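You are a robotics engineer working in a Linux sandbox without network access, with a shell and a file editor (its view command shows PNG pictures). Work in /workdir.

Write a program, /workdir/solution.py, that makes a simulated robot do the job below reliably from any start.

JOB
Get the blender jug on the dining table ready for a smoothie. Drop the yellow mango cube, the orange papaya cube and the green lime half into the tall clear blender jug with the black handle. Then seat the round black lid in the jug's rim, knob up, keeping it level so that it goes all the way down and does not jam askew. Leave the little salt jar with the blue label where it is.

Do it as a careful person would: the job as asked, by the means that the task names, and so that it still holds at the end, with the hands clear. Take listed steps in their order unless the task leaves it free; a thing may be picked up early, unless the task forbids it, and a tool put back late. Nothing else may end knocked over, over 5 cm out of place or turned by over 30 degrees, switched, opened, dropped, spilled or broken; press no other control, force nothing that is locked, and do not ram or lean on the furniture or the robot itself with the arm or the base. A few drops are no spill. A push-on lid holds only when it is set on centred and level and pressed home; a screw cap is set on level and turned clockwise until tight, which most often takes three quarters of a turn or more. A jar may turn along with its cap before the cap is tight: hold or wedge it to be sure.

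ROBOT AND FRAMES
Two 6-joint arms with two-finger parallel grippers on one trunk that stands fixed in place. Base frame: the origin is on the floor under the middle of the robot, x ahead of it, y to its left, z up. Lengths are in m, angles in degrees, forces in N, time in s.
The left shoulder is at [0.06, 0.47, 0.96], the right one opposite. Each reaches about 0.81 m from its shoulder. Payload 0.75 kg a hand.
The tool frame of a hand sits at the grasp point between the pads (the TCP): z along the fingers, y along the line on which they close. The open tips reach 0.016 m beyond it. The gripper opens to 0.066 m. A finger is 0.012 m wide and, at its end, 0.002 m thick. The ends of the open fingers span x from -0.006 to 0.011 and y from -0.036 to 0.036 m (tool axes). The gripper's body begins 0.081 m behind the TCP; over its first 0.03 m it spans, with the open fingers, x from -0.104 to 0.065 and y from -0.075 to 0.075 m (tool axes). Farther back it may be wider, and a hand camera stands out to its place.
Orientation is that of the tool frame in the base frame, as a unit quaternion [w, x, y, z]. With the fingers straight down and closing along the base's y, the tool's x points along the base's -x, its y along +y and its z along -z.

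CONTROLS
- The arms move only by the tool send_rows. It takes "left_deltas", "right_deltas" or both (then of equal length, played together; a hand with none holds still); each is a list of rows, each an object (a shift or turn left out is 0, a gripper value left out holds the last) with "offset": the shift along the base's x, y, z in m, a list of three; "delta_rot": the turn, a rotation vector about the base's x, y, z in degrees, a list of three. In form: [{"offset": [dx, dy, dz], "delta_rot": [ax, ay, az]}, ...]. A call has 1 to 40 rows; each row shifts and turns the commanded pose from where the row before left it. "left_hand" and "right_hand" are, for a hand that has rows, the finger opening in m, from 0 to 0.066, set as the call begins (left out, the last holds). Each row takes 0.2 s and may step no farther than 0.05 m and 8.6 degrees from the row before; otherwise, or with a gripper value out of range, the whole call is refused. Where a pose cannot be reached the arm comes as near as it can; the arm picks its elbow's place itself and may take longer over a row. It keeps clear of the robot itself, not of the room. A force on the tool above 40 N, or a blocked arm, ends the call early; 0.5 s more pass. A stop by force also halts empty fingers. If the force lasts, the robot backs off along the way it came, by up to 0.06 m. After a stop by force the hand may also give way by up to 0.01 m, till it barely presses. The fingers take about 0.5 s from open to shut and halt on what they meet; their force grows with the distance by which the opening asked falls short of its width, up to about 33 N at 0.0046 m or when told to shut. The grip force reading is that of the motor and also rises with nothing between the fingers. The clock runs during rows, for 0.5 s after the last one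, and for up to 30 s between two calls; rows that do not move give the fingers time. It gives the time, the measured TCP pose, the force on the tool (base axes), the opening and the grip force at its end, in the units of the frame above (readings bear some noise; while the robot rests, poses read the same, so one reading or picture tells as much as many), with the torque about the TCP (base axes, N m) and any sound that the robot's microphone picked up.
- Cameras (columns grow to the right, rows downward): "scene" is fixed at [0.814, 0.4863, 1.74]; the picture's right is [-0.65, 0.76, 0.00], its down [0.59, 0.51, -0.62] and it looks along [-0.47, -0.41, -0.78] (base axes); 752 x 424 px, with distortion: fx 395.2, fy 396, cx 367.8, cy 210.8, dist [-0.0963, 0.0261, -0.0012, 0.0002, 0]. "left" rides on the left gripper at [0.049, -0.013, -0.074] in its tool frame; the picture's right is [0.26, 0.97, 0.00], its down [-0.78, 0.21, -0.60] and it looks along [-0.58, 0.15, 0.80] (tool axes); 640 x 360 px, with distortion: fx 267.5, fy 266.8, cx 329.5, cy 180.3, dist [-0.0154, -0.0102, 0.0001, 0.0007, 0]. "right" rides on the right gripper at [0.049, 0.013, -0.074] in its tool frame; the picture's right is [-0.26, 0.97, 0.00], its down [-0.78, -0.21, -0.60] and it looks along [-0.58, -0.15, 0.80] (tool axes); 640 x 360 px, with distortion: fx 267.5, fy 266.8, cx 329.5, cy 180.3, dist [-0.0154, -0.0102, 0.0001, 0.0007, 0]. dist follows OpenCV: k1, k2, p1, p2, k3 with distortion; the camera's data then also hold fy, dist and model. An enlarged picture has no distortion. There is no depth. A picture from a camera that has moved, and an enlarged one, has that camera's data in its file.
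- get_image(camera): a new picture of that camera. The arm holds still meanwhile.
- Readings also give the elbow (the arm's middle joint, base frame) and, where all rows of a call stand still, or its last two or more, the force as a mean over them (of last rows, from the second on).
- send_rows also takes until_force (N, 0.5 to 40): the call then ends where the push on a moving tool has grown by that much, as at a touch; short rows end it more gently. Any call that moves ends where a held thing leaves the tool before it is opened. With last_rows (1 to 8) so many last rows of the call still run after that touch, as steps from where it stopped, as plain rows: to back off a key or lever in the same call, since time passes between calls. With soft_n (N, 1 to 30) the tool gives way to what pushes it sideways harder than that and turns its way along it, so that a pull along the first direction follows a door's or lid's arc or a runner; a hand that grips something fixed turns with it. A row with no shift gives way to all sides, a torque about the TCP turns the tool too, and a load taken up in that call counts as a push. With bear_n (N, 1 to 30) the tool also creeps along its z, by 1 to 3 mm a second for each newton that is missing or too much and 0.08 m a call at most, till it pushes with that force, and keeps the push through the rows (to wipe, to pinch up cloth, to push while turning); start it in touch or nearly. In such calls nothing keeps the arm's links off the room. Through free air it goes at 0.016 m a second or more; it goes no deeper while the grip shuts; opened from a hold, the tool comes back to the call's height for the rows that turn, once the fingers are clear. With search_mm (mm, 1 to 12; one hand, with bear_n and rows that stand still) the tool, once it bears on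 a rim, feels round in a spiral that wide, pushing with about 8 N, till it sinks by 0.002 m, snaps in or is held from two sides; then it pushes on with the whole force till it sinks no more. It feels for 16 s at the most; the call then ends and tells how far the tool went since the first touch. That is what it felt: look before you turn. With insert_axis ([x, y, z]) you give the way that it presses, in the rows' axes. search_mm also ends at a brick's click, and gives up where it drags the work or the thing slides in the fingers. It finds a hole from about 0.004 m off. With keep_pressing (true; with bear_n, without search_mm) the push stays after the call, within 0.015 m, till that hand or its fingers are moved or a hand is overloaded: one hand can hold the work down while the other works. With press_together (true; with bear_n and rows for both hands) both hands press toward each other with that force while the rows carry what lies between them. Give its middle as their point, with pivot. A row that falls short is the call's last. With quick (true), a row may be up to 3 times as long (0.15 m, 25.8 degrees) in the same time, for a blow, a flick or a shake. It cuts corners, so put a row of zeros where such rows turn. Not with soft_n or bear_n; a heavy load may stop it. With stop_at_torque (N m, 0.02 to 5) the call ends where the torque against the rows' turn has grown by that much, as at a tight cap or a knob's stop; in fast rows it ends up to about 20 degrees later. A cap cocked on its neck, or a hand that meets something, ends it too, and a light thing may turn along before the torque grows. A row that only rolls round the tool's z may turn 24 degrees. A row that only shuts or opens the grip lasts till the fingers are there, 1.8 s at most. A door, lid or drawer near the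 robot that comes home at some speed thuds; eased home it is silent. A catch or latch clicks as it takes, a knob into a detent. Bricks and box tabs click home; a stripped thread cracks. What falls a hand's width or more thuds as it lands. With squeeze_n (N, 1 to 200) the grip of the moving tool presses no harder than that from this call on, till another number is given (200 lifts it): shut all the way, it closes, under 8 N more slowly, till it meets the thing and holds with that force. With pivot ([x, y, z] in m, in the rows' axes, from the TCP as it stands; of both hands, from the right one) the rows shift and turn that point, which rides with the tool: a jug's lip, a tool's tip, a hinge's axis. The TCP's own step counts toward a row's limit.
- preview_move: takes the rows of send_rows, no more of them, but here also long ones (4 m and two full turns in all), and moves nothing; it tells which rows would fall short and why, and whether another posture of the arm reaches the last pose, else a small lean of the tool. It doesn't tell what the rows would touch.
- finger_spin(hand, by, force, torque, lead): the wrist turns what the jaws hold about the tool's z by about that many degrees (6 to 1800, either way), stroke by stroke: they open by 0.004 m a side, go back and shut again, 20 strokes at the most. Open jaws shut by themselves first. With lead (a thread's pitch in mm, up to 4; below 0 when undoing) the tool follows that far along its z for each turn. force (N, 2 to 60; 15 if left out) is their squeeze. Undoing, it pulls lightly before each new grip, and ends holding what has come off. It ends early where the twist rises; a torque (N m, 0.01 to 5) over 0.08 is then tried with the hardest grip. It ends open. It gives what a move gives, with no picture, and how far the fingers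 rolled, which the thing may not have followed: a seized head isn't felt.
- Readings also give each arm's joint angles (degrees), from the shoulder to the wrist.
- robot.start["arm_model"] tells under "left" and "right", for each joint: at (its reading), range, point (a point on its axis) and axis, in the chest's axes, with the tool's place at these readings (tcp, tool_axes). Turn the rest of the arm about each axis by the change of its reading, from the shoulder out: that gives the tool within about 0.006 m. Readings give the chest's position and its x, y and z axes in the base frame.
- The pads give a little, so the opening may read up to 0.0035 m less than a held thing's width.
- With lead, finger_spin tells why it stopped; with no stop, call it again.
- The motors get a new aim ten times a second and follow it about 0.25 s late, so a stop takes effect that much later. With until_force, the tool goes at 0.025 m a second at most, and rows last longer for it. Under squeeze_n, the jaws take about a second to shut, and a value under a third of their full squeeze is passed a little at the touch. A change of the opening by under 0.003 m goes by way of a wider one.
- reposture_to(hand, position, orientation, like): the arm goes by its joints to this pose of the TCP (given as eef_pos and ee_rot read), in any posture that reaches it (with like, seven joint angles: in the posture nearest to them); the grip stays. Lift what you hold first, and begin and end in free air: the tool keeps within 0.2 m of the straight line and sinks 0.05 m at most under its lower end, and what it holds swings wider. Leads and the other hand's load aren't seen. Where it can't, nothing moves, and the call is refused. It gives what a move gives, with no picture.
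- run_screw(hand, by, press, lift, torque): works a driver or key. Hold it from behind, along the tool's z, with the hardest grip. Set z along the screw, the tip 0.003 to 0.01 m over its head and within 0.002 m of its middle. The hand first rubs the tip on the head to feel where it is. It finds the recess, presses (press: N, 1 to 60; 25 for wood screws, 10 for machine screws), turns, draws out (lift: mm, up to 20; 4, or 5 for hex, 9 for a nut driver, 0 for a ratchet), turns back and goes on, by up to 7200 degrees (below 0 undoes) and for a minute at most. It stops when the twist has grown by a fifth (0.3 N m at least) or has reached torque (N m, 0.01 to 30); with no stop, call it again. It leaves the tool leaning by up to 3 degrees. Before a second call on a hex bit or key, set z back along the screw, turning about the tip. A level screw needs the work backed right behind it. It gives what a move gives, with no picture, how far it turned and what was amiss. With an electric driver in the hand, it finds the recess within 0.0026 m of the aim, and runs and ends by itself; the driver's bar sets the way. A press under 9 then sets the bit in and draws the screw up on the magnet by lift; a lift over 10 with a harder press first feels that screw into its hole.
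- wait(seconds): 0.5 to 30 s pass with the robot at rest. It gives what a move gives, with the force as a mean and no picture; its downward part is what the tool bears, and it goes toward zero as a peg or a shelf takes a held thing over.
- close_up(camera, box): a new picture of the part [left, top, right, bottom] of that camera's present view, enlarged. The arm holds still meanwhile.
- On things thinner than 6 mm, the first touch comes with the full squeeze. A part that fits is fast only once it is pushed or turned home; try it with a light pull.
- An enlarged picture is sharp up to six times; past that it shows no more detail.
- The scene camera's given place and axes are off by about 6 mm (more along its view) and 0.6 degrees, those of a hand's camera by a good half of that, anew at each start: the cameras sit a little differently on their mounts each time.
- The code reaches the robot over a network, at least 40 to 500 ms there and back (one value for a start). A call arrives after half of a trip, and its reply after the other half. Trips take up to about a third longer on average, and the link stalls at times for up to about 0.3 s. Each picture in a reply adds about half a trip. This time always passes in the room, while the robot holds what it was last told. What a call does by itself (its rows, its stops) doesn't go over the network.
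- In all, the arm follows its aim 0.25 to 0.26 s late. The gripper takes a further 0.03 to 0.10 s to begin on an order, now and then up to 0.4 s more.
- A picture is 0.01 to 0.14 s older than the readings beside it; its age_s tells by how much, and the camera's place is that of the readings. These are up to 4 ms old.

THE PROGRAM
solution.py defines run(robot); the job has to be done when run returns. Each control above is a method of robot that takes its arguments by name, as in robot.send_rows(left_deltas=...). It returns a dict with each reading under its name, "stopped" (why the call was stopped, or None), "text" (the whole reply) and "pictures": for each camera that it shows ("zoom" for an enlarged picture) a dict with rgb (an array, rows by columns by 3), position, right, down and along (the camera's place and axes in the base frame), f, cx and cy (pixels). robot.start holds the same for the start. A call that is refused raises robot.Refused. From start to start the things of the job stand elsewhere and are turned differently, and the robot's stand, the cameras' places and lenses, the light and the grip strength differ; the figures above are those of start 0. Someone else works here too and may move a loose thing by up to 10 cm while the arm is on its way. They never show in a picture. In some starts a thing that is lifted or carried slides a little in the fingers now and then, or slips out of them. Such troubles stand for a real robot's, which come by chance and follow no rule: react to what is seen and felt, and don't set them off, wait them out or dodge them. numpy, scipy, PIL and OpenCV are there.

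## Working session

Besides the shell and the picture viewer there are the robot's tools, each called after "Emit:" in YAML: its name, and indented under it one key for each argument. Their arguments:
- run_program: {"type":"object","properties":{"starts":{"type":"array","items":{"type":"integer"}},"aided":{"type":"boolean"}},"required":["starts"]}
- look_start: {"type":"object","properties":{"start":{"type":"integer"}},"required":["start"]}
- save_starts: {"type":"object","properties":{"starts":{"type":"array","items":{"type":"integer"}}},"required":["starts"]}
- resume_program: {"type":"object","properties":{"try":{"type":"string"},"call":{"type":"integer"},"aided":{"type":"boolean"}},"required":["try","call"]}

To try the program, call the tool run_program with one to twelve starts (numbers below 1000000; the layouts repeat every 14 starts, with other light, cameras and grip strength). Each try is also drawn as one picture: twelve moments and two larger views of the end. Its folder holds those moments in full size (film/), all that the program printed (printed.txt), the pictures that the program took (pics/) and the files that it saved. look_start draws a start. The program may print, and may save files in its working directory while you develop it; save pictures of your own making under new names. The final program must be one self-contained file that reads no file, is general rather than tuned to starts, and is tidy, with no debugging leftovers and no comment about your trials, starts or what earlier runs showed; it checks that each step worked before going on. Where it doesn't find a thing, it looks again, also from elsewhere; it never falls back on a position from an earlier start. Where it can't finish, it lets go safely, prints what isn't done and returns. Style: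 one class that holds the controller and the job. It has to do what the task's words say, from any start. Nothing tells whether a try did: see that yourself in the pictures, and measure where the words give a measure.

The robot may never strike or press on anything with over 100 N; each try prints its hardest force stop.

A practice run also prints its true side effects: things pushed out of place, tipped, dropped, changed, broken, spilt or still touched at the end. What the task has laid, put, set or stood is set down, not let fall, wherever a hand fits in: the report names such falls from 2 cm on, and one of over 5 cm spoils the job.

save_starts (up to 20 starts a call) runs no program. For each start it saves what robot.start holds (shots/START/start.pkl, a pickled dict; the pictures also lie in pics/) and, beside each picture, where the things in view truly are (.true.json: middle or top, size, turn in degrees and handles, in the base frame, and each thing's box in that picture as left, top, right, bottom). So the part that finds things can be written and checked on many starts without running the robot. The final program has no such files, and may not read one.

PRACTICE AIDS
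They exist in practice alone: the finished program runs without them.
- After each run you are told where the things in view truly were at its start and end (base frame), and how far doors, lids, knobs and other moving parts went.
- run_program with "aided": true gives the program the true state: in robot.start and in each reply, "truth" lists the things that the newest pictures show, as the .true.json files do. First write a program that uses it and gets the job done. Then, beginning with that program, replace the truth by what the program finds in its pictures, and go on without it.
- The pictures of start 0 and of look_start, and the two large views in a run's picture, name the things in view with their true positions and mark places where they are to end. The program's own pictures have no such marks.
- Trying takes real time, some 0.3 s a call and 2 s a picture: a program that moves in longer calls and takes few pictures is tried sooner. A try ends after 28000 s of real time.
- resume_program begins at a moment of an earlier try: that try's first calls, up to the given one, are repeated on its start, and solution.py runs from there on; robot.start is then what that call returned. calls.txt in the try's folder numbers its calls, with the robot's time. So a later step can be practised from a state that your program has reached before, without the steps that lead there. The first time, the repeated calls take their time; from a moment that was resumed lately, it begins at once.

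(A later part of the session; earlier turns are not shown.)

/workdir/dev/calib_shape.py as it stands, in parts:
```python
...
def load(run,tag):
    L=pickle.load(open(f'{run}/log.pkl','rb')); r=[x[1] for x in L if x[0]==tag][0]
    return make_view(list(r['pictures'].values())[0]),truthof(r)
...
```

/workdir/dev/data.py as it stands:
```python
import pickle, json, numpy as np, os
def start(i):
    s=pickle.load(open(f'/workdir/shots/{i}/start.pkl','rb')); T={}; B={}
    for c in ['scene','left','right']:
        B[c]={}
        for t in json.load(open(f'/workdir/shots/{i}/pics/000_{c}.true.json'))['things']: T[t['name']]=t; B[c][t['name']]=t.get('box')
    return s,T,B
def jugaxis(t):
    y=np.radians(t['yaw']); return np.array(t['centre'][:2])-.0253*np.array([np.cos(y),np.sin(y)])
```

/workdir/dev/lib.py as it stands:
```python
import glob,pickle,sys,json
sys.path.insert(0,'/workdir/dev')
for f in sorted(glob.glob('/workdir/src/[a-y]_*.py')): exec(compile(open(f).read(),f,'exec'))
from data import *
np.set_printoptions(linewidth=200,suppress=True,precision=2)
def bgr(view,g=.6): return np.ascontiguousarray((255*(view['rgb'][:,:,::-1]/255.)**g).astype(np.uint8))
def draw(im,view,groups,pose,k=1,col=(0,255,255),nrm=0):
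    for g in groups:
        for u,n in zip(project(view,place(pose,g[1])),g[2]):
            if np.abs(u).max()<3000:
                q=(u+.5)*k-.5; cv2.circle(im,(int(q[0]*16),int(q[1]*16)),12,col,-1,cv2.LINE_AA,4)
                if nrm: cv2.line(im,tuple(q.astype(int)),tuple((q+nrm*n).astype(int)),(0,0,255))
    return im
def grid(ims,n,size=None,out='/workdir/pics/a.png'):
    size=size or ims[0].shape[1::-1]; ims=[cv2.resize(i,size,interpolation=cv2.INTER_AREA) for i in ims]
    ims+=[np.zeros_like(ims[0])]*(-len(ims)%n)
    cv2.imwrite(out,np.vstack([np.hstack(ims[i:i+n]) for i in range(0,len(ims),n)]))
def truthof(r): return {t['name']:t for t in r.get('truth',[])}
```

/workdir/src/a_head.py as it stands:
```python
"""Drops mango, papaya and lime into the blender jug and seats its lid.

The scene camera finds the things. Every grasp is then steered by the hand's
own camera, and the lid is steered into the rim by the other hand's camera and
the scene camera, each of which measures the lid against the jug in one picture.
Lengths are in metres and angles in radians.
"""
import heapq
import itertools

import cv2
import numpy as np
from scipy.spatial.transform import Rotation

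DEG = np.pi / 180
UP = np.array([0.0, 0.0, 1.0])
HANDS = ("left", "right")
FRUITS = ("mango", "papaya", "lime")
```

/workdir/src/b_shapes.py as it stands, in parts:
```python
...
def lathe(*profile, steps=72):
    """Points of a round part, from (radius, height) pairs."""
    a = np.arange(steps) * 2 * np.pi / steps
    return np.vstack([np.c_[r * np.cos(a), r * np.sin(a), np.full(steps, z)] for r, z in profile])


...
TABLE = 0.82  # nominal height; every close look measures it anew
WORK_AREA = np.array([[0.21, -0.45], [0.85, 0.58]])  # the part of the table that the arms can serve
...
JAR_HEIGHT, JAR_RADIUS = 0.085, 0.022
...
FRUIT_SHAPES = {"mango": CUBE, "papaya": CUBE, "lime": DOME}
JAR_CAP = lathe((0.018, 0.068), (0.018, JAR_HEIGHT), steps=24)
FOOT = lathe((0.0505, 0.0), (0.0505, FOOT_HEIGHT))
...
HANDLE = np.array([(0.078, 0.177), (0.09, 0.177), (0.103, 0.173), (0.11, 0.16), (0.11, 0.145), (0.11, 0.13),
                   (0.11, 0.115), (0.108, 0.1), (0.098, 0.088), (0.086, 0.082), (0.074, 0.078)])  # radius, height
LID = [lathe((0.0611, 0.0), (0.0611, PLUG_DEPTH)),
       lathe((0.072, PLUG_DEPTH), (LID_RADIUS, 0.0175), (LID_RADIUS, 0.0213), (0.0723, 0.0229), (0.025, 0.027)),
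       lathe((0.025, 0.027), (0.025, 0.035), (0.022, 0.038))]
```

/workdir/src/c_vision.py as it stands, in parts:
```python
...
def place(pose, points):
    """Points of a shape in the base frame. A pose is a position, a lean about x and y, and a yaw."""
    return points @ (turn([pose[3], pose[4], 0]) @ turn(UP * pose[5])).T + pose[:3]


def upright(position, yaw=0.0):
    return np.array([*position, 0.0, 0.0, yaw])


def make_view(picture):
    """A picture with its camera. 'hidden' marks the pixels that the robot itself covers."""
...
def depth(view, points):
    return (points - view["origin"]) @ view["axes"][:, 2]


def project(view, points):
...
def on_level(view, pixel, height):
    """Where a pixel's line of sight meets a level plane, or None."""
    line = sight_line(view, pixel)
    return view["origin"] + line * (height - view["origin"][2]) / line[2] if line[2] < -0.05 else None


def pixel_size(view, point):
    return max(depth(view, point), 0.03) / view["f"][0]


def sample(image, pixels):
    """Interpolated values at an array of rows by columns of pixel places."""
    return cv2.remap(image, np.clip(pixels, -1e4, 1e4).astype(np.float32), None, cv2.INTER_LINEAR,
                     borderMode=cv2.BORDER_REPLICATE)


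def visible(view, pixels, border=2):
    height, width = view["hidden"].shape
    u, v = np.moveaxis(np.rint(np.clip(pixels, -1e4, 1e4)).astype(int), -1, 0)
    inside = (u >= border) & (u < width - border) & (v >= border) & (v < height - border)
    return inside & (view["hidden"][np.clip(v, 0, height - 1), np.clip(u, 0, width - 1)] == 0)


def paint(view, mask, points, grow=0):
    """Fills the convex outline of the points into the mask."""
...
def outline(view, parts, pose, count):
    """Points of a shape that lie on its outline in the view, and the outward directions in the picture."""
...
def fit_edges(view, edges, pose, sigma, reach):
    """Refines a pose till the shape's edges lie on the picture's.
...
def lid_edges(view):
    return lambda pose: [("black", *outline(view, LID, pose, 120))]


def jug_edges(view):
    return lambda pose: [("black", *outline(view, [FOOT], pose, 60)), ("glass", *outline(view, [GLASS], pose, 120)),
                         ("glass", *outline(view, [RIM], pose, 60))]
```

View /workdir/start0/pics/000_scene.png

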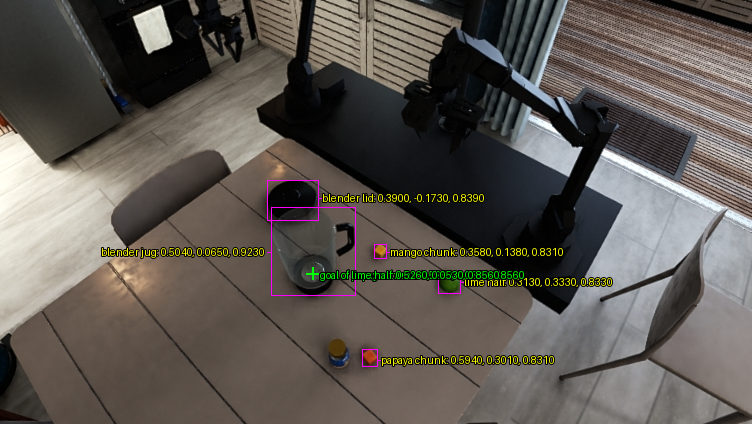

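```bash
cd /workdir; cat dev/fric.py dev/t1.py; cat > dev/t3.py <<'E'
from lib import *
ims=[]
for i in (0,1,3,5,6,10,13,24,27):
    s,T,B=start(i); ims.append(bgr(make_view(s['pictures']['scene']),.8))
grid(ims,3,(600,338))
s,T,B=start(0); print(s.keys()); print(s['arm_model']['left']); print(T)
E
cd dev; python3 t3.py
```

```text
import pickle,numpy as np,sys
sys.path.insert(0,'dev')
from base import *
np.set_printoptions(linewidth=200,suppress=True,precision=2)
for run in sys.argv[1:]:
    L=pickle.load(open(f'runs/{run}/log.pkl','rb'))
    prev={}
    for t,r,x in L:
        if t.startswith('go'):
            h,p,R=x; qc=ik(h,p,R); qm=ik(h,np.array(r[h+'_eef_pos']),q2R(r[h+'_ee_rot']))
            j=np.array(r[h+'_joint angles'])[[0,1,3,4,5,6]]*([-1,1,1,-1,1,-1] if h=='left' else 1)
            if h in prev: print(h[0],f'{t[2:]:7s}',' '.join(f'{v:6.1f}' for v in qm/D),'|dq',' '.join(f'{v:5.1f}' for v in (qc-prev[h])/D),'|e',' '.join(f'{v:5.2f}' for v in (qm-qc)/D),'|ik-j',' '.join(f'{v:4.1f}' for v in (qm/D-j)[:3]))
            prev[h]=qc
from lib import *
def get(run,tag,k=0):
    L=pickle.load(open(f'/workdir/runs/{run}/log.pkl','rb')); r=[x[1] for x in L if x[0]==tag][k]
    return make_view(list(r['pictures'].values())[0]),truthof(r)
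ims=[]
for run,tag,k,what,d in [('002_start0','zoomjug',0,'j',0),('002_start0','zoomlid',0,'l',0),('003_start7','zoomscenefdrop',0,'j',0),('003_start7','zoomleftwatch',0,'j',0),('003_start7','zoomleftside',0,'l',0),('004_start7','zoomleftend',0,'l',0)]:
    v,T=get(run,tag,k)
    if what=='j': p0=upright([*jugaxis(T['blender jug']),.82]); E=jug_edges(v)
    else: t=T['blender lid']; p0=upright([*t['centre'][:2],t['centre'][2]-.0195]); E=lid_edges(v)
    best=None
    ps=pixel_size(v,p0[:3])
    for a in np.arange(-3,4)*.008:
      for b in np.arange(-3,4)*.008:
        p=p0.copy(); p[:3]+=v['axes'][:,0]*a+v['axes'][:,1]*b
        p,C,s=fit_edges(v,E,p,[.02,.02,.02,.05,.05,.01],int(.007/ps))
        sc=sum(x[1] for x in s)
        if best is None or sc>best[0]: best=(sc,p,s,C)
    sc,p,s,C=best; print(tag,(p-p0)[:3]*1e3,p[3:5]/DEG,s,np.sqrt(np.diag(C))[:5]*[1e3,1e3,1e3,57,57])
    ims.append(draw(bgr(v),v,E(p),p))
grid(ims,2,(752,421))
dict_keys(['stopped', 'text', 'time', 'left_eef_pos', 'left_ee_rot', 'left_ft_force', 'left_torque', 'left_gripper_width', 'left_finger_force', 'left_joint angles', 'left_elbow', 'right_eef_pos', 'right_ee_rot', 'right_ft_force', 'right_torque', 'right_gripper_width', 'right_finger_force', 'right_joint angles', 'right_elbow', 'chest position', 'chest axes', 'pictures', 'arm_model'])
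{'at': [49.05, 5.29, 0.0, 52.67, -0.16, 122.56, 48.95], 'range': [[-175.0, 175.0], [-104.0, 70.0], [0.0, 0.0], [2.0, 178.0], [-175.0, 175.0], [-105.0, 126.0], [-175.0, 175.0]], 'point': [[0.06, 0.47, -0.048], [0.06, 0.47, 0.0], [0.06, 0.47, 0.0], [0.117, 0.4043, 0.2932], [0.2281, 0.2763, 0.3994], [0.2836, 0.2123, 0.4524], [0.2832, 0.2132, 0.3477]], 'axis': [[0.0, 0.0, -1.0], [0.7553, 0.6554, 0.0], [0.0, 0.0, 0.0], [0.7553, 0.6554, 0.0], [-0.5556, 0.6402, -0.5306], [0.7543, 0.6565, 0.0023], [0.0042, -0.0083, 1.0]], 'slides': [False, False, False, False, False, False, False], 'tcp': [0.2829, 0.2139, 0.2527], 'tool_axes': [[-1.0, -0.0004, 0.0034], [-0.0004, 1.0, 0.0083], [-0.0034, 0.0083, -1.0]]}
{'mango chunk': {'name': 'mango chunk', 'centre': [0.358, 0.138, 0.831], 'size': [0.028, 0.025, 0.022], 'yaw': 4.0, 'tilt': 0, 'foot_top_z': [0.82, 0.842]}, 'blender jug': {'name': 'blender jug', 'centre': [0.504, 0.065, 0.923], 'size': [0.19, 0.136, 0.205], 'yaw': 151.0, 'tilt': 0, 'foot_top_z': [0.82, 1.025], 'handles': [[0.431, 0.105, 0.947]], 'box': [617, 81, 676, 111]}, 'papaya chunk': {'name': 'papaya chunk', 'centre': [0.594, 0.301, 0.831], 'size': [0.028, 0.025, 0.022], 'yaw': 77.0, 'tilt': 0, 'foot_top_z': [0.82, 0.842]}, 'lime half': {'name': 'lime half', 'centre': [0.313, 0.333, 0.833], 'size': [0.054, 0.054, 0.027], 'yaw': 150.0, 'tilt': 0, 'foot_top_z': [0.82, 0.847]}, 'blender lid': {'name': 'blender lid', 'centre': [0.39, -0.173, 0.839], 'size': [0.148, 0.144, 0.039], 'yaw': -135.0, 'tilt': 0, 'foot_top_z': [0.82, 0.859], 'handles': [[0.39, -0.173, 0.853]], 'box': [483, -6, 596, 103]}}
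```

View /workdir/pics/a.png

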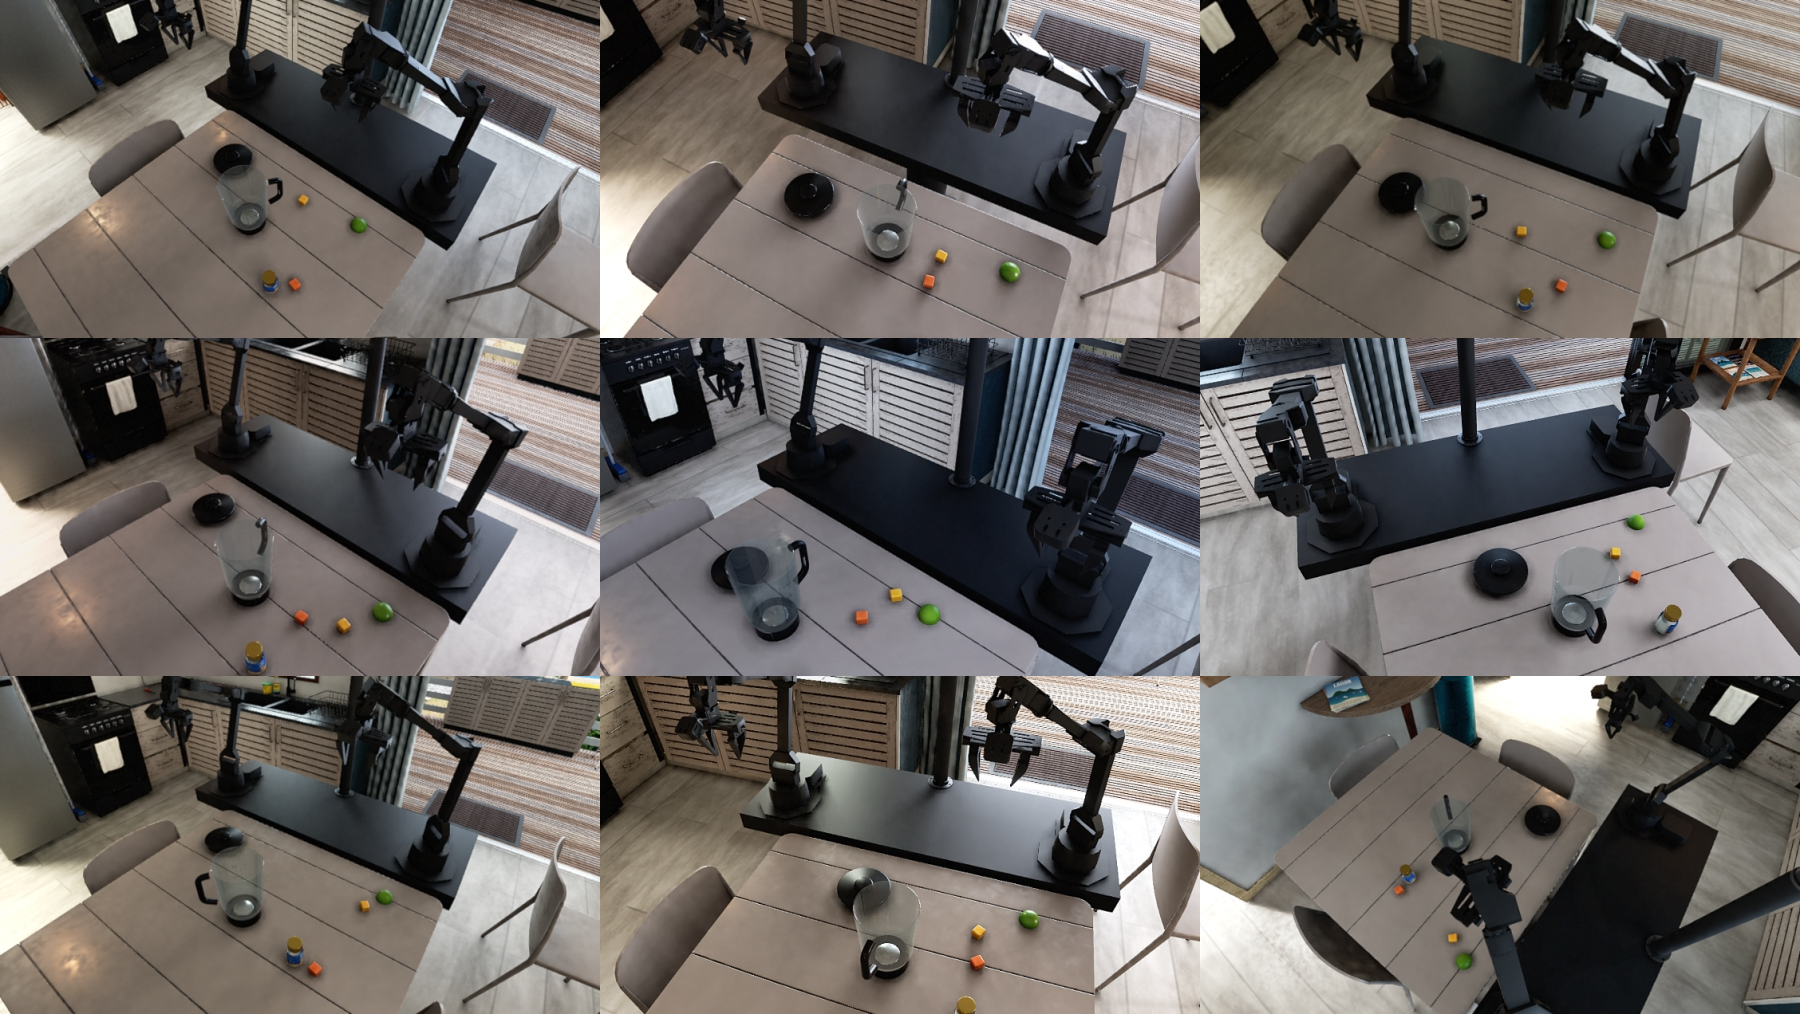

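```bash
cd /workdir; cat > src/d_find.py <<'E'


# ---------------------------------------------------------------- finding things

def in_work_area(points):
    return np.all((points[..., :2] > WORK_AREA[0]) & (points[..., :2] < WORK_AREA[1]), axis=-1)


def table_colour(view):
    """The table's colour in this picture, or None where too little of it shows."""
    height, width = view["hidden"].shape
    pixels = np.stack(np.meshgrid(np.arange(4, width, 8), np.arange(4, height, 8)), -1).reshape(-1, 2)
    lines = np.c_[(pixels - view["centre"]) / view["f"], np.ones(len(pixels))] @ view["axes"].T
    hits = view["origin"] + lines * (TABLE - view["origin"][2]) / np.minimum(lines[:, 2:], -1e-3)
    pixels = pixels[in_work_area(hits) & visible(view, pixels)]
    if len(pixels) < 40:
        return None
    colours = view["rgb"][pixels[:, 1], pixels[:, 0]]
    low, high = np.percentile(colours.sum(1), [40, 85])
    return np.median(colours[(colours.sum(1) >= low) & (colours.sum(1) <= high)], axis=0) + 1


def colour_patches(view, least_saturation=0.5):
    """The coloured things in the work area, as (name, pixel, area in square metres), the largest first."""
    table = table_colour(view)
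    if table is None:
        return []
    relative = (cv2.GaussianBlur(view["rgb"], (0, 0), 0.7) / table).astype(np.float32)
    hue, saturation, value = cv2.split(cv2.cvtColor(relative, cv2.COLOR_RGB2HSV))
    vivid = (saturation > least_saturation) & (value > 0.33)
    patches = []
    for name, (low, high) in HUES.items():
        mask = cv2.morphologyEx((vivid & (hue > low) & (hue <= high)).astype(np.uint8), cv2.MORPH_OPEN, np.ones((3, 3)))
        count, labels, stats, middles = cv2.connectedComponentsWithStats(mask)
        for k in range(1, count):
            spot = on_level(view, middles[k], TABLE + 0.012)
            if spot is None or not in_work_area(spot):
                continue
            area = stats[k, cv2.CC_STAT_AREA] * pixel_size(view, spot) ** 2 * depth(view, spot) / np.linalg.norm(spot - view["origin"])
            inside = labels == k
            if 1e-4 < area < 4e-3:
                patches.append((name, middles[k], area, np.median(hue[inside]), np.median(saturation[inside]),np.median(value[inside]),np.percentile(value[inside],85), body(view, relative, middles[k], mask)))
    return sorted(patches, key=lambda p: -p[2])

def body(view, relative, pixel, mask):
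    top = on_level(view, pixel, TABLE + JAR_HEIGHT - 0.006)
    if top is None: return 0
    m = paint(view, np.zeros_like(view["hidden"]), lathe((0.018, 0.01), (0.018, 0.06), steps=12) + [*top[:2], TABLE])
    c = relative[(m > 0) & (mask == 0) & (view["hidden"]==0)]
    if len(c)<5: return 0
    return np.mean((c[:, 2] > 1.15 * c[:, 0]) & (c[:,2]>0.45))
E
sed -i 's/^FRUITS = .*/&\nHUES = {"mango": (27, 62), "papaya": (4, 27), "lime": (70, 135)}  # degrees, with the table taken as grey/' src/a_head.py
cat > dev/t4.py <<'E'
from lib import *
S={}
for i in range(80):
    s,T,B=start(i)
    for cam in ('scene','left','right'):
        v=make_view(s['pictures'][cam])
        for p in colour_patches(v):
            name='other'; c=p[1]
            for nm,b in B[cam].items():
                if b and 'blender' not in nm and b[0]<=c[0]<=b[2] and b[1]<=c[1]<=b[3] and (name=='other' or p[0] in nm): name=nm
            if name=='other' and p[0]=='mango' and p[-1]>.1: name='salt jar?'
            S.setdefault((cam=='scene',p[0],name),[]).append([p[2]*1e6,*p[3:]])
            if name=='other': print(i,cam,p[0],p[1],np.array([p[2]*1e6,*p[3:]]))
for k,v in sorted(S.items()): print(k,len(v),*np.percentile(v,[0,5,50,95,100],axis=0).T,sep='\n   ' if k[1]=='mango' else ' ')
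E
cd dev; python3 t4.py
```

```text
15 right papaya [389.36 236.05] [101.43  16.18   0.66   0.36   0.42   0.  ]
16 right papaya [400.76 245.01] [700.42  15.2    0.64   0.58   0.64   0.  ]
20 scene mango [499.33 411.38] [1141.32   44.34    0.77    0.74    0.77    0.09]
24 scene mango [458.21 413.83] [1042.51   45.32    0.71    0.92    0.95    0.09]
31 right papaya [391.72 257.06] [506.33  11.9    0.78   0.35   0.37   0.  ]
33 scene mango [512.25 410.69] [1140.76   45.19    0.7     1.12    1.16    0.08]
34 scene mango [411.31 414.28] [1042.77   43.49    0.8     0.78    0.79    0.  ]
44 right papaya [377.47 124.7 ] [805.93  24.34   0.54   0.39   0.41   0.  ]
44 right mango [375.22 102.07] [199.61  29.1    0.54   0.42   0.42   0.  ]
45 right papaya [396.23 269.75] [3248.91   15.58    0.65    0.57    0.63    0.45]
61 scene mango [381.91 414.92] [985.69  44.78   0.82   0.98   1.     0.  ]
69 right papaya [387.78 235.12] [951.29  12.11   0.76   0.42   0.55   0.  ]
73 right papaya [389.39 250.49] [2207.12   16.07    0.72    0.41    0.45    0.  ]
75 scene mango [448.77 417.24] [736.8   44.     0.82   0.69   0.72   0.  ]
76 scene mango [393.03 418.46] [569.23  41.99   0.82   0.77   0.78   0.  ]
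(False, 'lime', 'lime half') 72 [1424.66 1518.09 1771.43 1959.63 2025.53] [ 93.47  94.34  96.09  98.11 100.2 ] [0.75 0.77 0.81 0.86 0.87] [0.72 0.77 0.85 1.03 1.06] [0.91 0.95 1.12 1.47 1.59] [0.   0.   0.   0.07 0.16]
(False, 'mango', 'mango chunk')
   76
   [ 395.21  733.24  909.12 1021.25 1052.78]
   [37.16 39.17 41.82 45.26 48.61]
   [0.65 0.71 0.76 0.83 0.89]
   [1.49 1.52 1.78 1.97 2.02]
   [1.55 1.69 1.93 2.18 2.2 ]
   [0. 0. 0. 0. 0.]
(False, 'mango', 'other')
   1
   [199.61 199.61 199.61 199.61 199.61]
   [29.1 29.1 29.1 29.1 29.1]
   [0.54 0.54 0.54 0.54 0.54]
   [0.42 0.42 0.42 0.42 0.42]
   [0.42 0.42 0.42 0.42 0.42]
   [0. 0. 0. 0. 0.]
(False, 'mango', 'salt jar?')
   67
   [1011.45 1098.84 1275.59 1483.59 1563.26]
   [42.98 43.37 45.32 47.96 49.3 ]
   [0.64 0.67 0.72 0.78 0.81]
   [0.64 0.75 0.99 1.3  1.44]
   [0.65 0.78 1.02 1.35 1.51]
   [0.58 0.62 0.71 0.76 0.79]
(False, 'papaya', 'other') 7 [ 101.43  222.9   805.93 2936.38 3248.91] [11.9  11.96 15.58 21.89 24.34] [0.54 0.57 0.66 0.78 0.78] [0.35 0.36 0.41 0.58 0.58] [0.37 0.38 0.45 0.63 0.64] [0.   0.   0.   0.31 0.45]
(False, 'papaya', 'papaya chunk') 73 [ 401.25  717.44  891.03 1000.94 1031.78] [15.15 15.51 16.78 19.06 20.84] [0.71 0.72 0.76 0.8  0.83] [1.28 1.35 1.53 1.76 1.84] [1.5  1.59 1.77 1.96 2.22] [0. 0. 0. 0. 0.]
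(True, 'lime', 'lime half') 80 [ 748.83 1135.01 1340.65 1702.6  1954.22] [87.13 90.37 94.05 97.63 98.64] [0.77 0.8  0.84 0.87 0.88] [0.55 0.59 0.73 0.88 0.99] [0.75 0.83 0.99 1.23 1.27] [0.   0.   0.   0.   0.05]
(True, 'mango', 'mango chunk')
   80
   [529.56 618.13 793.32 895.16 961.64]
   [35.09 36.59 39.75 43.19 47.97]
   [0.68 0.73 0.78 0.82 0.84]
   [1.04 1.21 1.54 1.76 1.85]
   [1.4  1.65 1.84 2.06 2.13]
   [0.   0.   0.   0.   0.02]
(True, 'mango', 'other')
   7
   [ 569.23  619.5  1042.51 1141.15 1141.32]
   [41.99 42.44 44.34 45.28 45.32]
   [0.7  0.7  0.8  0.82 0.82]
   [0.69 0.71 0.78 1.08 1.12]
   [0.72 0.74 0.79 1.11 1.16]
   [0.   0.   0.   0.09 0.09]
(True, 'mango', 'salt jar?')
   68
   [ 914.81  969.97 1101.29 1167.65 1213.64]
   [39.59 40.71 43.62 45.69 46.93]
   [0.67 0.7  0.8  0.87 0.88]
   [0.54 0.59 0.79 1.03 1.21]
   [0.55 0.6  0.81 1.05 1.24]
   [0.2  0.26 0.57 0.76 0.89]
(True, 'papaya', 'mango chunk') 1 [147.08 147.08 147.08 147.08 147.08] [24.97 24.97 24.97 24.97 24.97] [0.94 0.94 0.94 0.94 0.94] [0.46 0.46 0.46 0.46 0.46] [0.56 0.56 0.56 0.56 0.56] [0. 0. 0. 0. 0.]
(True, 'papaya', 'papaya chunk') 80 [571.44 672.69 767.78 870.64 984.12] [13.75 14.79 16.34 18.67 21.  ] [0.73 0.75 0.79 0.83 0.84] [0.9  1.28 1.49 1.65 1.75] [1.47 1.61 1.74 1.87 1.98] [0.   0.   0.   0.06 0.11]
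```

```bash
cd /workdir; python3 - <<'E'
s=open('src/d_find.py').read()
s=s[:s.index('def colour_patches')]
s+='''def has_salt_body(view, relative, pixel):
    """Whether the salt jar's blue and white shows under a yellow patch; None if that place is out of sight."""
    top = on_level(view, pixel, TABLE + JAR_HEIGHT)
    if top is None:
        return None
    pixels = project(view, JAR_BODY + [*top[:2], TABLE])
    colours = sample(relative, pixels[None])[0][visible(view, pixels)]
    if len(colours) < 0.8 * len(pixels):
        return None
    return bool(np.mean((colours[:, 2] > 1.15 * colours[:, 0]) & (colours[:, 2] > 0.45)) > 0.12)


def colour_patches(view, least_saturation=0.5):
    """The coloured things in the work area, the largest first: (name, place of its foot, area in square metres)."""
    table = table_colour(view)
    if table is None:
        return []
    relative = (cv2.GaussianBlur(view["rgb"], (0, 0), 0.7) / table).astype(np.float32)
    hue, saturation, value = cv2.split(cv2.cvtColor(relative, cv2.COLOR_RGB2HSV))
    patches = []
    for colour, (low, high) in HUES.items():
        mask = ((saturation > least_saturation) & (value > 0.33) & (hue > low) & (hue <= high)).astype(np.uint8)
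        count, labels, stats, middles = cv2.connectedComponentsWithStats(
            cv2.morphologyEx(mask, cv2.MORPH_OPEN, np.ones((3, 3))))
        for k in range(1, count):
            spot = on_level(view, middles[k], TABLE + 0.011)
            if spot is None:
                continue
            area = stats[k, cv2.CC_STAT_AREA] * pixel_size(view, spot) ** 2 * depth(view, spot) / np.linalg.norm(spot - view["origin"])
            if not 1.5e-4 < area < 4e-3:
                continue
            name, brightness = colour, np.percentile(value[labels == k], 85)
            if colour == "mango":
                body = has_salt_body(view, relative, middles[k])
                if body or (body is None and brightness < 1.32):
                    name, spot = "salt", on_level(view, middles[k], TABLE + JAR_HEIGHT - 0.006)
            if spot is not None and in_work_area(spot) and brightness > (0.5 if name in ("lime", "salt") else 0.75):
                patches.append((name, np.array([*spot[:2], TABLE]), area))
    return sorted(patches, key=lambda patch: -patch[2])


def dark_places(view, parts, area, count):
    """The places on the table, within the area, where a shape best covers something black."""
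    grey = view["log"].mean(-1)
    shifts = np.array([(x, y, 0.0) for x in range(-6, 6) for y in range(-6, 6)]) * 0.01
    scores, spots = [], []
    for middle in itertools.product(*[np.arange(low + 0.06, high + 0.06, 0.12) for low, high in np.transpose(area)]):
        pose = upright([*middle, TABLE])
        if depth(view, pose[:3]) > 0.05:
            points, normals = outline(view, parts, pose, 40)
            pixels = project(view, place(pose, points) + shifts[:, None])
            across = normals * 0.008 / pixel_size(view, pose[:3])
            contrast = np.clip((sample(grey, pixels + across) - sample(grey, pixels - across)) / 0.4, -0.5, 1)
            scores.extend((contrast * visible(view, pixels)).mean(1))
            spots.extend(pose[:3] + shifts)
    best = []
    for k in np.argsort(scores)[::-1]:
        if len(best) == count or scores[k] < 0.1:
            break
        if all(np.linalg.norm(spots[k] - other) > 0.025 for other in best):
            best.append(spots[k])
    return best


def best_fit(view, edges, guesses, sigma, reach):
    """The best supported fit from several first poses, as (pose, covariance, share of its edges found, points found)."""
    fits = []
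    for guess in guesses:
        pose, covariance, support = fit_edges(view, edges, guess, sigma, reach / pixel_size(view, guess[:3]))
        shown, found = np.sum(support, axis=0)
        fits.append((pose, covariance, found / (shown + 5), found))
    return max(fits, key=lambda fit: fit[2] * fit[3], default=(None, None, 0.0, 0))


def handle_directions(view, pose):
    """The directions from the jug's axis in which the picture shows, or may hide, the black handle."""
    yaws = np.arange(0, 360, 6) * DEG
    points = np.stack([np.outer(np.cos(yaws), HANDLE[:, 0]), np.outer(np.sin(yaws), HANDLE[:, 0]),
                       np.tile(HANDLE[:, 1], (len(yaws), 1))], -1)
    pixels = project(view, place(pose, points))
    size = 2 * int(0.003 / pixel_size(view, pose[:3])) + 1
    grey = cv2.erode(view["log"].mean(-1), np.ones((size, size)))
    table = np.median(sample(grey, project(view, place(pose, lathe((0.1, 0.0), (0.15, 0.0))))[None]))
    darkness = np.where(visible(view, pixels), np.clip((table - sample(grey, pixels)) / 0.5, 0, 1), 0.7).mean(1)
    return yaws[darkness > darkness.max() - 0.15]
'''
open('src/d_find.py','w').write(s)
s=open('src/b_shapes.py').read()
s=s.replace("JAR_CAP = lathe((0.018, 0.068), (0.018, JAR_HEIGHT), steps=24)","JAR_BODY = lathe(*[(0.016, z) for z in (0.015, 0.025, 0.035, 0.045, 0.055)], steps=12)")
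open('src/b_shapes.py','w').write(s)
E
cat > dev/t5.py <<'E'
from lib import *
import time
E=[];
for i in range(80):
    s,T,B=start(i); v=make_view(s['pictures']['scene']); t0=time.time()
    P=colour_patches(v); row=f'{i:2d} '
    for n,tn in (('mango','mango chunk'),('papaya','papaya chunk'),('lime','lime half'),('salt','salt jar')):
        c=[p for p in P if p[0]==n]
        row+=f"{n[0]}{len(c)}:"+(f"{1e3*np.linalg.norm(c[0][1][:2]-T[tn]['centre'][:2]):2.0f} " if c and tn in T else '-- ')
    for n,parts,ed,tr in (('jug',[FOOT],jug_edges(v),jugaxis(T['blender jug'])),('lid',LID,lid_edges(v),np.array(T['blender lid']['centre'][:2]))):
        C=dark_places(v,parts,WORK_AREA,5)
        F=[best_fit(v,ed,[upright(c)],[.02,.02,.004,.01,.01,1e-3],.015) for c in C]
        d=[np.linalg.norm(f[0][:2]-tr) for f in F]
        good=[k for k in range(len(F)) if d[k]<.04]; bad=[k for k in range(len(F)) if d[k]>=.04]
        g=max(good,key=lambda k:F[k][2]*F[k][3],default=None); b=max(bad,key=lambda k:F[k][2]*F[k][3],default=None)
        row+=f"| {n} "+(f"#{g} {d[g]*1e3:2.0f}mm {F[g][2]:.2f} {F[g][3]:3d}" if g is not None else 'NONE')+(f" bad {F[b][2]:.2f} {F[b][3]:3d} " if b is not None else ' ')
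        if n=='jug' and g is not None:
            y=handle_directions(v,F[g][0]); e=(y/DEG-T['blender jug']['yaw']+180)%360-180; row+=f"h{len(y)} {e.min():.0f}..{e.max():.0f} "
    print(row,f'{time.time()-t0:.1f}s')
E
cd dev; python3 t5.py
```

```text
 0 m1:13 p1: 9 l1: 7 s1:-- | jug #0  9mm 0.88 216 bad 0.44 108 h7 -115..5 | lid #1 14mm 0.93 116 bad 0.26  32  0.2s
 1 m1: 7 p1: 5 l1: 5 s0:-- | jug #0  6mm 0.92 225 bad 0.43 105 h8 -178..176 | lid #0 11mm 0.72  90 bad 0.34  42  0.2s
 2 m1:11 p1:11 l1: 9 s1:-- | jug #0  9mm 0.90 220 bad 0.53 129 h10 -105..111 | lid #0 12mm 0.84 105 bad 0.31  40  0.2s
 3 m1: 6 p1: 7 l1: 9 s1:-- | jug #0  8mm 0.87 214 bad 0.38  93 h6 -105..153 | lid #0  9mm 0.87 109 bad 0.27  34  0.2s
 4 m1: 8 p1: 6 l1:11 s1:-- | jug #0  6mm 0.92 225 bad 0.45 110 h8 -106..2 | lid #0  7mm 0.86 108 bad 0.35  44  0.3s
 5 m1: 6 p1: 6 l1:11 s1:-- | jug #0  9mm 0.86 210 bad 0.47 116 h8 -167..7 | lid #0 15mm 0.79 102 bad 0.40  52  0.3s
 6 m1:10 p1:10 l1: 7 s0:-- | jug #0  9mm 0.88 216 bad 0.42 103 h23 -147..129 | lid #3 12mm 0.91 117 bad 0.29  36  0.2s
 7 m1:16 p1:19 l1:11 s1:-- | jug #0 15mm 0.88 215 bad 0.38  93 h13 -176..178 | lid #0 14mm 0.82 103 bad 0.38  47  0.3s
 8 m1: 7 p1: 5 l1:12 s1:-- | jug #0  4mm 0.93 228 bad 0.45 111 h7 -31..5 | lid #1  5mm 0.82 103 bad 0.32  40  0.3s
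 9 m1:12 p1:10 l1:10 s1:-- | jug #0 13mm 0.78 192 bad 0.44 108 h11 -113..7 | lid #0 18mm 0.76  95 bad 0.35  44  0.2s
10 m1:15 p1:11 l1:19 s1:-- | jug #0 12mm 0.85 209 bad 0.41 100 h12 -67..5 | lid #0 13mm 0.83 104 bad 0.46  57  0.2s
11 m1:11 p1:10 l1:12 s1:-- | jug #1  9mm 0.87 213 bad 0.43 105 h8 -5..55 | lid #0 10mm 0.91 114 bad 0.37  46  0.2s
12 m1:10 p1:10 l1:14 s1:-- | jug #0 11mm 0.89 219 bad 0.41 101 h7 -176..178 | lid #0 11mm 0.78  98 bad 0.38  48  0.2s
13 m1:24 p1:16 l1:33 s1:-- | jug #0 14mm 0.88 215 bad 0.43 105 h6 -9..75 | lid #1 24mm 0.78 101 bad 0.38  48  0.3s
14 m1:13 p1:10 l1:14 s1:-- | jug #0 14mm 0.91 223 bad 0.53 129 h11 -133..5 | lid #0 18mm 0.83 104 bad 0.26  33  0.3s
15 m1:10 p1:10 l1:16 s0:-- | jug #0  8mm 0.90 221 bad 0.40  97 h7 -178..152 | lid #0  7mm 0.74  92 bad 0.31  39  0.2s
16 m1:16 p1:15 l1:21 s1:-- | jug #0 13mm 0.95 232 bad 0.48 117 h12 -141..129 | lid #0 13mm 0.68  85 bad 0.30  37  0.2s
17 m1:22 p1:22 l1:27 s1:-- | jug #0 22mm 0.88 215 bad 0.49 120 h10 -93..147 | lid #4 23mm 0.82 102 bad 0.54  67  0.2s
18 m1:18 p1:16 l1:14 s1:-- | jug #0 17mm 0.80 197 bad 0.49 119 h9 -112..2 | lid #0 16mm 0.84 105 bad 0.38  48  0.2s
19 m1:16 p1:17 l1:24 s1:-- | jug #0 15mm 0.71 175 bad 0.35  85 h3 -5..7 | lid #0 32mm 0.38  47 bad 0.36  45  0.2s
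20 m1: 4 p1: 5 l1: 2 s1:-- | jug #0  3mm 0.88 216 bad 0.35  86 h9 -177..177 | lid #0  4mm 0.74  92 bad 0.26  32  0.2s
21 m1:26 p1:27 l1:36 s1:-- | jug #0 21mm 0.91 222 bad 0.37  90 h3 -146..4 | lid #0 23mm 0.79  99 bad 0.22  28  0.2s
22 m1:15 p1:14 l1:22 s1:-- | jug #0 12mm 0.83 204 bad 0.47 114 h9 -19..35 | lid #0  9mm 0.96 120 bad 0.30  38  0.2s
23 m1:14 p1:13 l1:17 s1:-- | jug #0 13mm 0.90 221 bad 0.50 123 h9 -125..1 | lid #3 14mm 0.75  94 bad 0.29  36  0.2s
24 m1:11 p1: 9 l1:17 s1:-- | jug #1  7mm 0.85 208 bad 0.39  96 h18 -157..47 | lid #0  7mm 0.58  72 bad 0.32  40  0.2s
25 m1:10 p1: 9 l1:12 s1:-- | jug #2 10mm 0.93 227 bad 0.46 112 h8 -17..133 | lid #0 14mm 0.78  98 bad 0.30  38  0.2s
26 m1: 7 p1: 6 l1:11 s1:-- | jug #0  8mm 0.90 221 bad 0.41 100 h17 -152..124 | lid #0  8mm 0.71  89 bad 0.25  31  0.2s
27 m1:12 p1:14 l1:11 s1:-- | jug #1 16mm 0.83 203 bad 0.44 108 h7 -159..171 | lid #0 15mm 0.96 120 bad 0.30  38  0.2s
28 m1: 6 p1: 8 l1: 3 s1:-- | jug #0  7mm 0.85 209 bad 0.43 105 h8 -7..143 | lid #0  6mm 0.79  99 bad 0.30  38  0.3s
29 m1:10 p1:10 l1: 5 s1:-- | jug #0  9mm 0.90 221 bad 0.47 115 h6 -160..2 | lid #0 11mm 0.90 112 bad 0.38  48  0.2s
30 m1:15 p1:12 l1:20 s1:-- | jug #0 10mm 0.88 216 bad 0.37  91 h12 -177..177 | lid #0 11mm 0.90 113 bad 0.32  40  0.2s
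31 m1:15 p1:12 l1:18 s1:-- | jug #0 14mm 0.91 224 bad 0.45 110 h7 -141..3 | lid #0 17mm 0.78  98 bad 0.34  42  0.2s
32 m1: 4 p1: 5 l1:11 s1:-- | jug #0  3mm 0.93 228 bad 0.52 128 h7 -76..2 | lid #0  2mm 0.84 105 bad 0.38  47  0.2s
33 m1: 7 p1: 5 l1: 3 s1:-- | jug #0  2mm 0.75 184 bad 0.46 112 h6 -179..175 | lid #0 19mm 0.45  57 bad 0.30  37  0.3s
34 m1: 2 p1: 3 l1: 4 s1:-- | jug #0  3mm 0.93 228 bad 0.36  87 h5 -3..99 | lid #0  4mm 0.96 120 bad 0.26  32  0.3s
35 m1: 3 p1: 5 l1: 7 s1:-- | jug #0  6mm 0.87 212 bad 0.33  73 h9 -176..4 | lid #0 10mm 0.74  92 bad 0.38  47  0.2s
36 m1:24 p1:24 l1:23 s1:-- | jug #0 20mm 0.77 188 bad 0.36  89 h12 -109..5 | lid #4 20mm 0.91 114 bad 0.31  39  0.2s
37 m1: 7 p1:10 l1:12 s1:-- | jug #0  9mm 0.87 214 bad 0.36  89 h7 -143..1 | lid #0 12mm 0.73  91 bad 0.36  45  0.2s
38 m1: 7 p1: 6 l1: 9 s1:-- | jug #0  6mm 0.85 208 bad 0.40  97 h2 -1..5 | lid #0  7mm 0.90 112 bad 0.24  30  0.2s
39 m1:13 p1:15 l1:14 s1:-- | jug #0 13mm 0.89 219 bad 0.44 107 h13 -5..139 | lid #0 14mm 0.79  99 bad 0.34  42  0.2s
40 m1:14 p1:13 l1: 9 s1:-- | jug #0 12mm 0.86 210 bad 0.42 102 h8 -176..178 | lid #0  9mm 0.73  91 bad 0.39  49  0.2s
41 m1:10 p1: 9 l1:18 s1:-- | jug #0  7mm 0.87 213 bad 0.44 107 h7 -3..51 | lid #0  4mm 0.82 102 bad 0.38  47  0.2s
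42 m1:19 p1:18 l1:24 s1:-- | jug #0 16mm 0.88 215 bad 0.38  93 h3 -7..5 | lid #0 17mm 0.71  89 bad 0.40  51  0.2s
43 m1:14 p1:15 l1:15 s1:-- | jug #0 13mm 0.88 216 bad 0.44 107 h11 -142..8 | lid #0 13mm 0.90 112 bad 0.30  38  0.2s
44 m1:14 p1:14 l1:18 s1:-- | jug #0 14mm 0.94 231 bad 0.39  95 h10 -177..3 | lid #0 15mm 0.70  87 bad 0.25  31  0.2s
45 m1:13 p1:11 l1:12 s1:-- | jug #0 11mm 0.87 214 bad 0.46 112 h18 -99..159 | lid #0 14mm 0.83 104 bad 0.33  41  0.2s
46 m1: 6 p1: 6 l1:10 s1:-- | jug #0  8mm 0.83 203 bad 0.52 128 h10 -70..8 | lid #0 12mm 0.95 119 bad 0.48  60  0.2s
47 m1:21 p1:19 l1:19 s1:-- | jug #0 13mm 0.88 215 bad 0.47 115 h11 -5..145 | lid #0  9mm 0.77  96 bad 0.31  39  0.3s
48 m1:26 p1:25 l1:25 s0:-- | jug #0 22mm 0.91 222 bad 0.31  77 h18 -147..99 | lid #0 26mm 0.82 102 bad 0.26  32  0.3s
49 m1: 5 p1: 3 l1: 5 s1:-- | jug #0  1mm 0.86 211 bad 0.38  92 h6 -146..4 | lid #0  6mm 0.75  94 bad 0.26  32  0.3s
50 m1:12 p1: 8 l1: 7 s1:-- | jug #0  8mm 0.83 203 bad 0.50 123 h11 -55..77 | lid #0 13mm 0.70  88 bad 0.38  49  0.2s
51 m1: 5 p1: 4 l1: 6 s1:-- | jug #0  5mm 0.87 212 bad 0.46 112 h10 -113..7 | lid #0  4mm 0.67  84 bad 0.40  50  0.2s
52 m1: 2 p1: 3 l1: 4 s1:-- | jug #0  2mm 0.91 224 bad 0.36  88 h3 -7..5 | lid #0  3mm 0.79  99 bad 0.24  30  0.2s
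53 m1: 8 p1: 9 l1: 5 s1:-- | jug #0  7mm 0.77 188 bad 0.33  82 h6 -5..61 | lid #0  7mm 0.64  80 bad 0.42  53  0.2s
54 m1:12 p1:12 l1:16 s1:-- | jug #0 11mm 0.91 224 bad 0.43 105 h7 -176..178 | lid #0 13mm 0.86 107 bad 0.30  37  0.2s
55 m1: 6 p1: 5 l1:13 s1:-- | jug #0  3mm 0.85 209 bad 0.45 111 h10 -3..63 | lid #0  5mm 0.85 106 bad 0.50  63  0.2s
56 m1:12 p1:11 l1:12 s1:-- | jug #0 10mm 0.89 217 bad 0.41 100 h3 -7..5 | lid #0  8mm 0.94 118 bad 0.30  37  0.2s
57 m1:11 p1:10 l1: 7 s1:-- | jug #0 10mm 0.93 228 bad 0.30  74 h11 -4..170 | lid #0  9mm 0.79  99 bad 0.29  36  0.2s
58 m1:20 p1:19 l1:19 s1:-- | jug #0 16mm 0.93 228 bad 0.45 110 h5 -171..3 | lid #0 17mm 0.76  95 bad 0.29  36  0.2s
59 m1:21 p1:27 l1:22 s1:-- | jug #0 14mm 0.76 186 bad 0.50 122 h3 -9..3 | lid #0 13mm 0.86 107 bad 0.49  62  0.3s
60 m1: 5 p1: 5 l1:12 s1:-- | jug #0  3mm 0.84 206 bad 0.51 124 h11 -178..176 | lid #4  3mm 0.91 114 bad 0.33  41  0.2s
61 m1: 1 p1: 1 l1: 4 s1:-- | jug #0  2mm 0.88 215 bad 0.48 117 h2 -5..1 | lid #1  4mm 0.74  92 bad 0.26  33  0.2s
62 m1: 5 p1: 6 l1: 2 s1:-- | jug #0  2mm 0.87 214 bad 0.36  89 h9 -177..177 | lid #0  3mm 0.79  99 bad 0.29  36  0.2s
63 m1:12 p1: 8 l1: 8 s1:-- | jug #0 10mm 0.86 211 bad 0.46 112 h8 -86..4 | lid #0  8mm 0.40  50 bad 0.35  44  0.2s
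64 m1: 1 p1: 4 l1: 2 s1:-- | jug #0  1mm 0.85 209 bad 0.38  92 h10 -49..5 | lid #0  2mm 0.82 102 bad 0.29  36  0.2s
65 m1: 6 p1: 6 l1: 9 s1:-- | jug #0  7mm 0.92 226 bad 0.49 120 h8 -77..7 | lid #1  8mm 0.85 106 bad 0.22  27  0.2s
66 m1: 6 p1: 6 l1:10 s1:-- | jug #1  6mm 0.89 219 bad 0.40  98 h7 -145..5 | lid #2  5mm 0.82 102 bad 0.29  36  0.2s
67 m1: 5 p1: 3 l1: 9 s1:-- | jug #0  3mm 0.80 195 bad 0.42 104 h9 -5..91 | lid #0  2mm 0.71  89 bad 0.34  42  0.2s
68 m1: 9 p1: 9 l1:11 s1:-- | jug #0  8mm 0.88 216 bad 0.37  91 h12 -176..178 | lid #0  9mm 0.94 117 bad 0.33  41  0.2s
69 m1:15 p1:12 l1:18 s1:-- | jug #1 11mm 0.88 216 bad 0.39  96 h7 -3..45 | lid #1 13mm 0.73  91 bad 0.38  48  0.2s
70 m1:17 p1:12 l1:12 s1:-- | jug #0 12mm 0.92 225 bad 0.47 114 h6 -175..179 | lid #0 17mm 0.86 107 bad 0.30  38  0.2s
71 m1: 9 p1: 6 l1:14 s0:-- | jug #0  6mm 0.83 203 bad 0.54 132 h9 -178..176 | lid #0 10mm 0.89 111 bad 0.37  46  0.2s
72 m1: 5 p1: 5 l1: 2 s1:-- | jug #0  2mm 0.88 216 bad 0.34  84 h8 -159..177 | lid #0  2mm 0.81 101 bad 0.32  40  0.2s
73 m1:10 p1: 9 l1:12 s1:-- | jug #0 12mm 0.91 222 bad 0.34  83 h6 -165..3 | lid #0 12mm 0.71  89 bad 0.28  35  0.2s
74 m1: 8 p1: 4 l1: 1 s1:-- | jug #0  4mm 0.84 207 bad 0.40  98 h10 -172..2 | lid #0  5mm 0.87 109 bad 0.30  37  0.2s
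75 m1:10 p1: 7 l1: 4 s1:-- | jug #0  6mm 0.91 223 bad 0.44 107 h10 -179..175 | lid #0  6mm 0.58  72 bad 0.31  39  0.2s
76 m1:14 p1:12 l1:11 s1:-- | jug #0 10mm 0.90 220 bad 0.30  73 h13 -171..111 | lid #1 10mm 0.91 114 bad 0.30  37  0.2s
77 m1: 6 p1: 9 l1:19 s1:-- | jug #0  4mm 0.84 206 bad 0.47 115 h8 -110..4 | lid #0  7mm 0.61  76 bad 0.30  38  0.2s
78 m1:13 p1:12 l1:18 s1:-- | jug #0 10mm 0.84 205 bad 0.44 107 h7 -49..5 | lid #0  9mm 0.80 100 bad 0.29  36  0.2s
79 m1: 3 p1: 1 l1: 5 s1:-- | jug #0  5mm 0.90 221 bad 0.49 119 h7 -83..1 | lid #0  9mm 0.80 100 bad 0.29  36  0.2s
```

```bash
cd /workdir/dev; cat > t6.py <<'E'
from lib import *
ims=[]
for i in (19,33,63,24,75,77,53,16):
    s,T,B=start(i); v=make_view(s['pictures']['scene']); p=upright([*T['blender lid']['centre'][:2],.82])
    c=project(v,p[:3]).astype(int); im=cv2.copyMakeBorder(bgr(v),100,100,100,100,0)[c[1]+40:c[1]+160,c[0]+20:c[0]+180]
    ims.append(cv2.resize(im,(480,360),interpolation=cv2.INTER_CUBIC))
grid(ims,4)
import pickle
L=pickle.load(open('../runs/008_start3/log.pkl','rb')); print(truthof(L[0][1]).keys())
E
python3 t6.py
```

```text
dict_keys(['mango chunk', 'blender jug', 'papaya chunk', 'lime half', 'blender lid'])
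```

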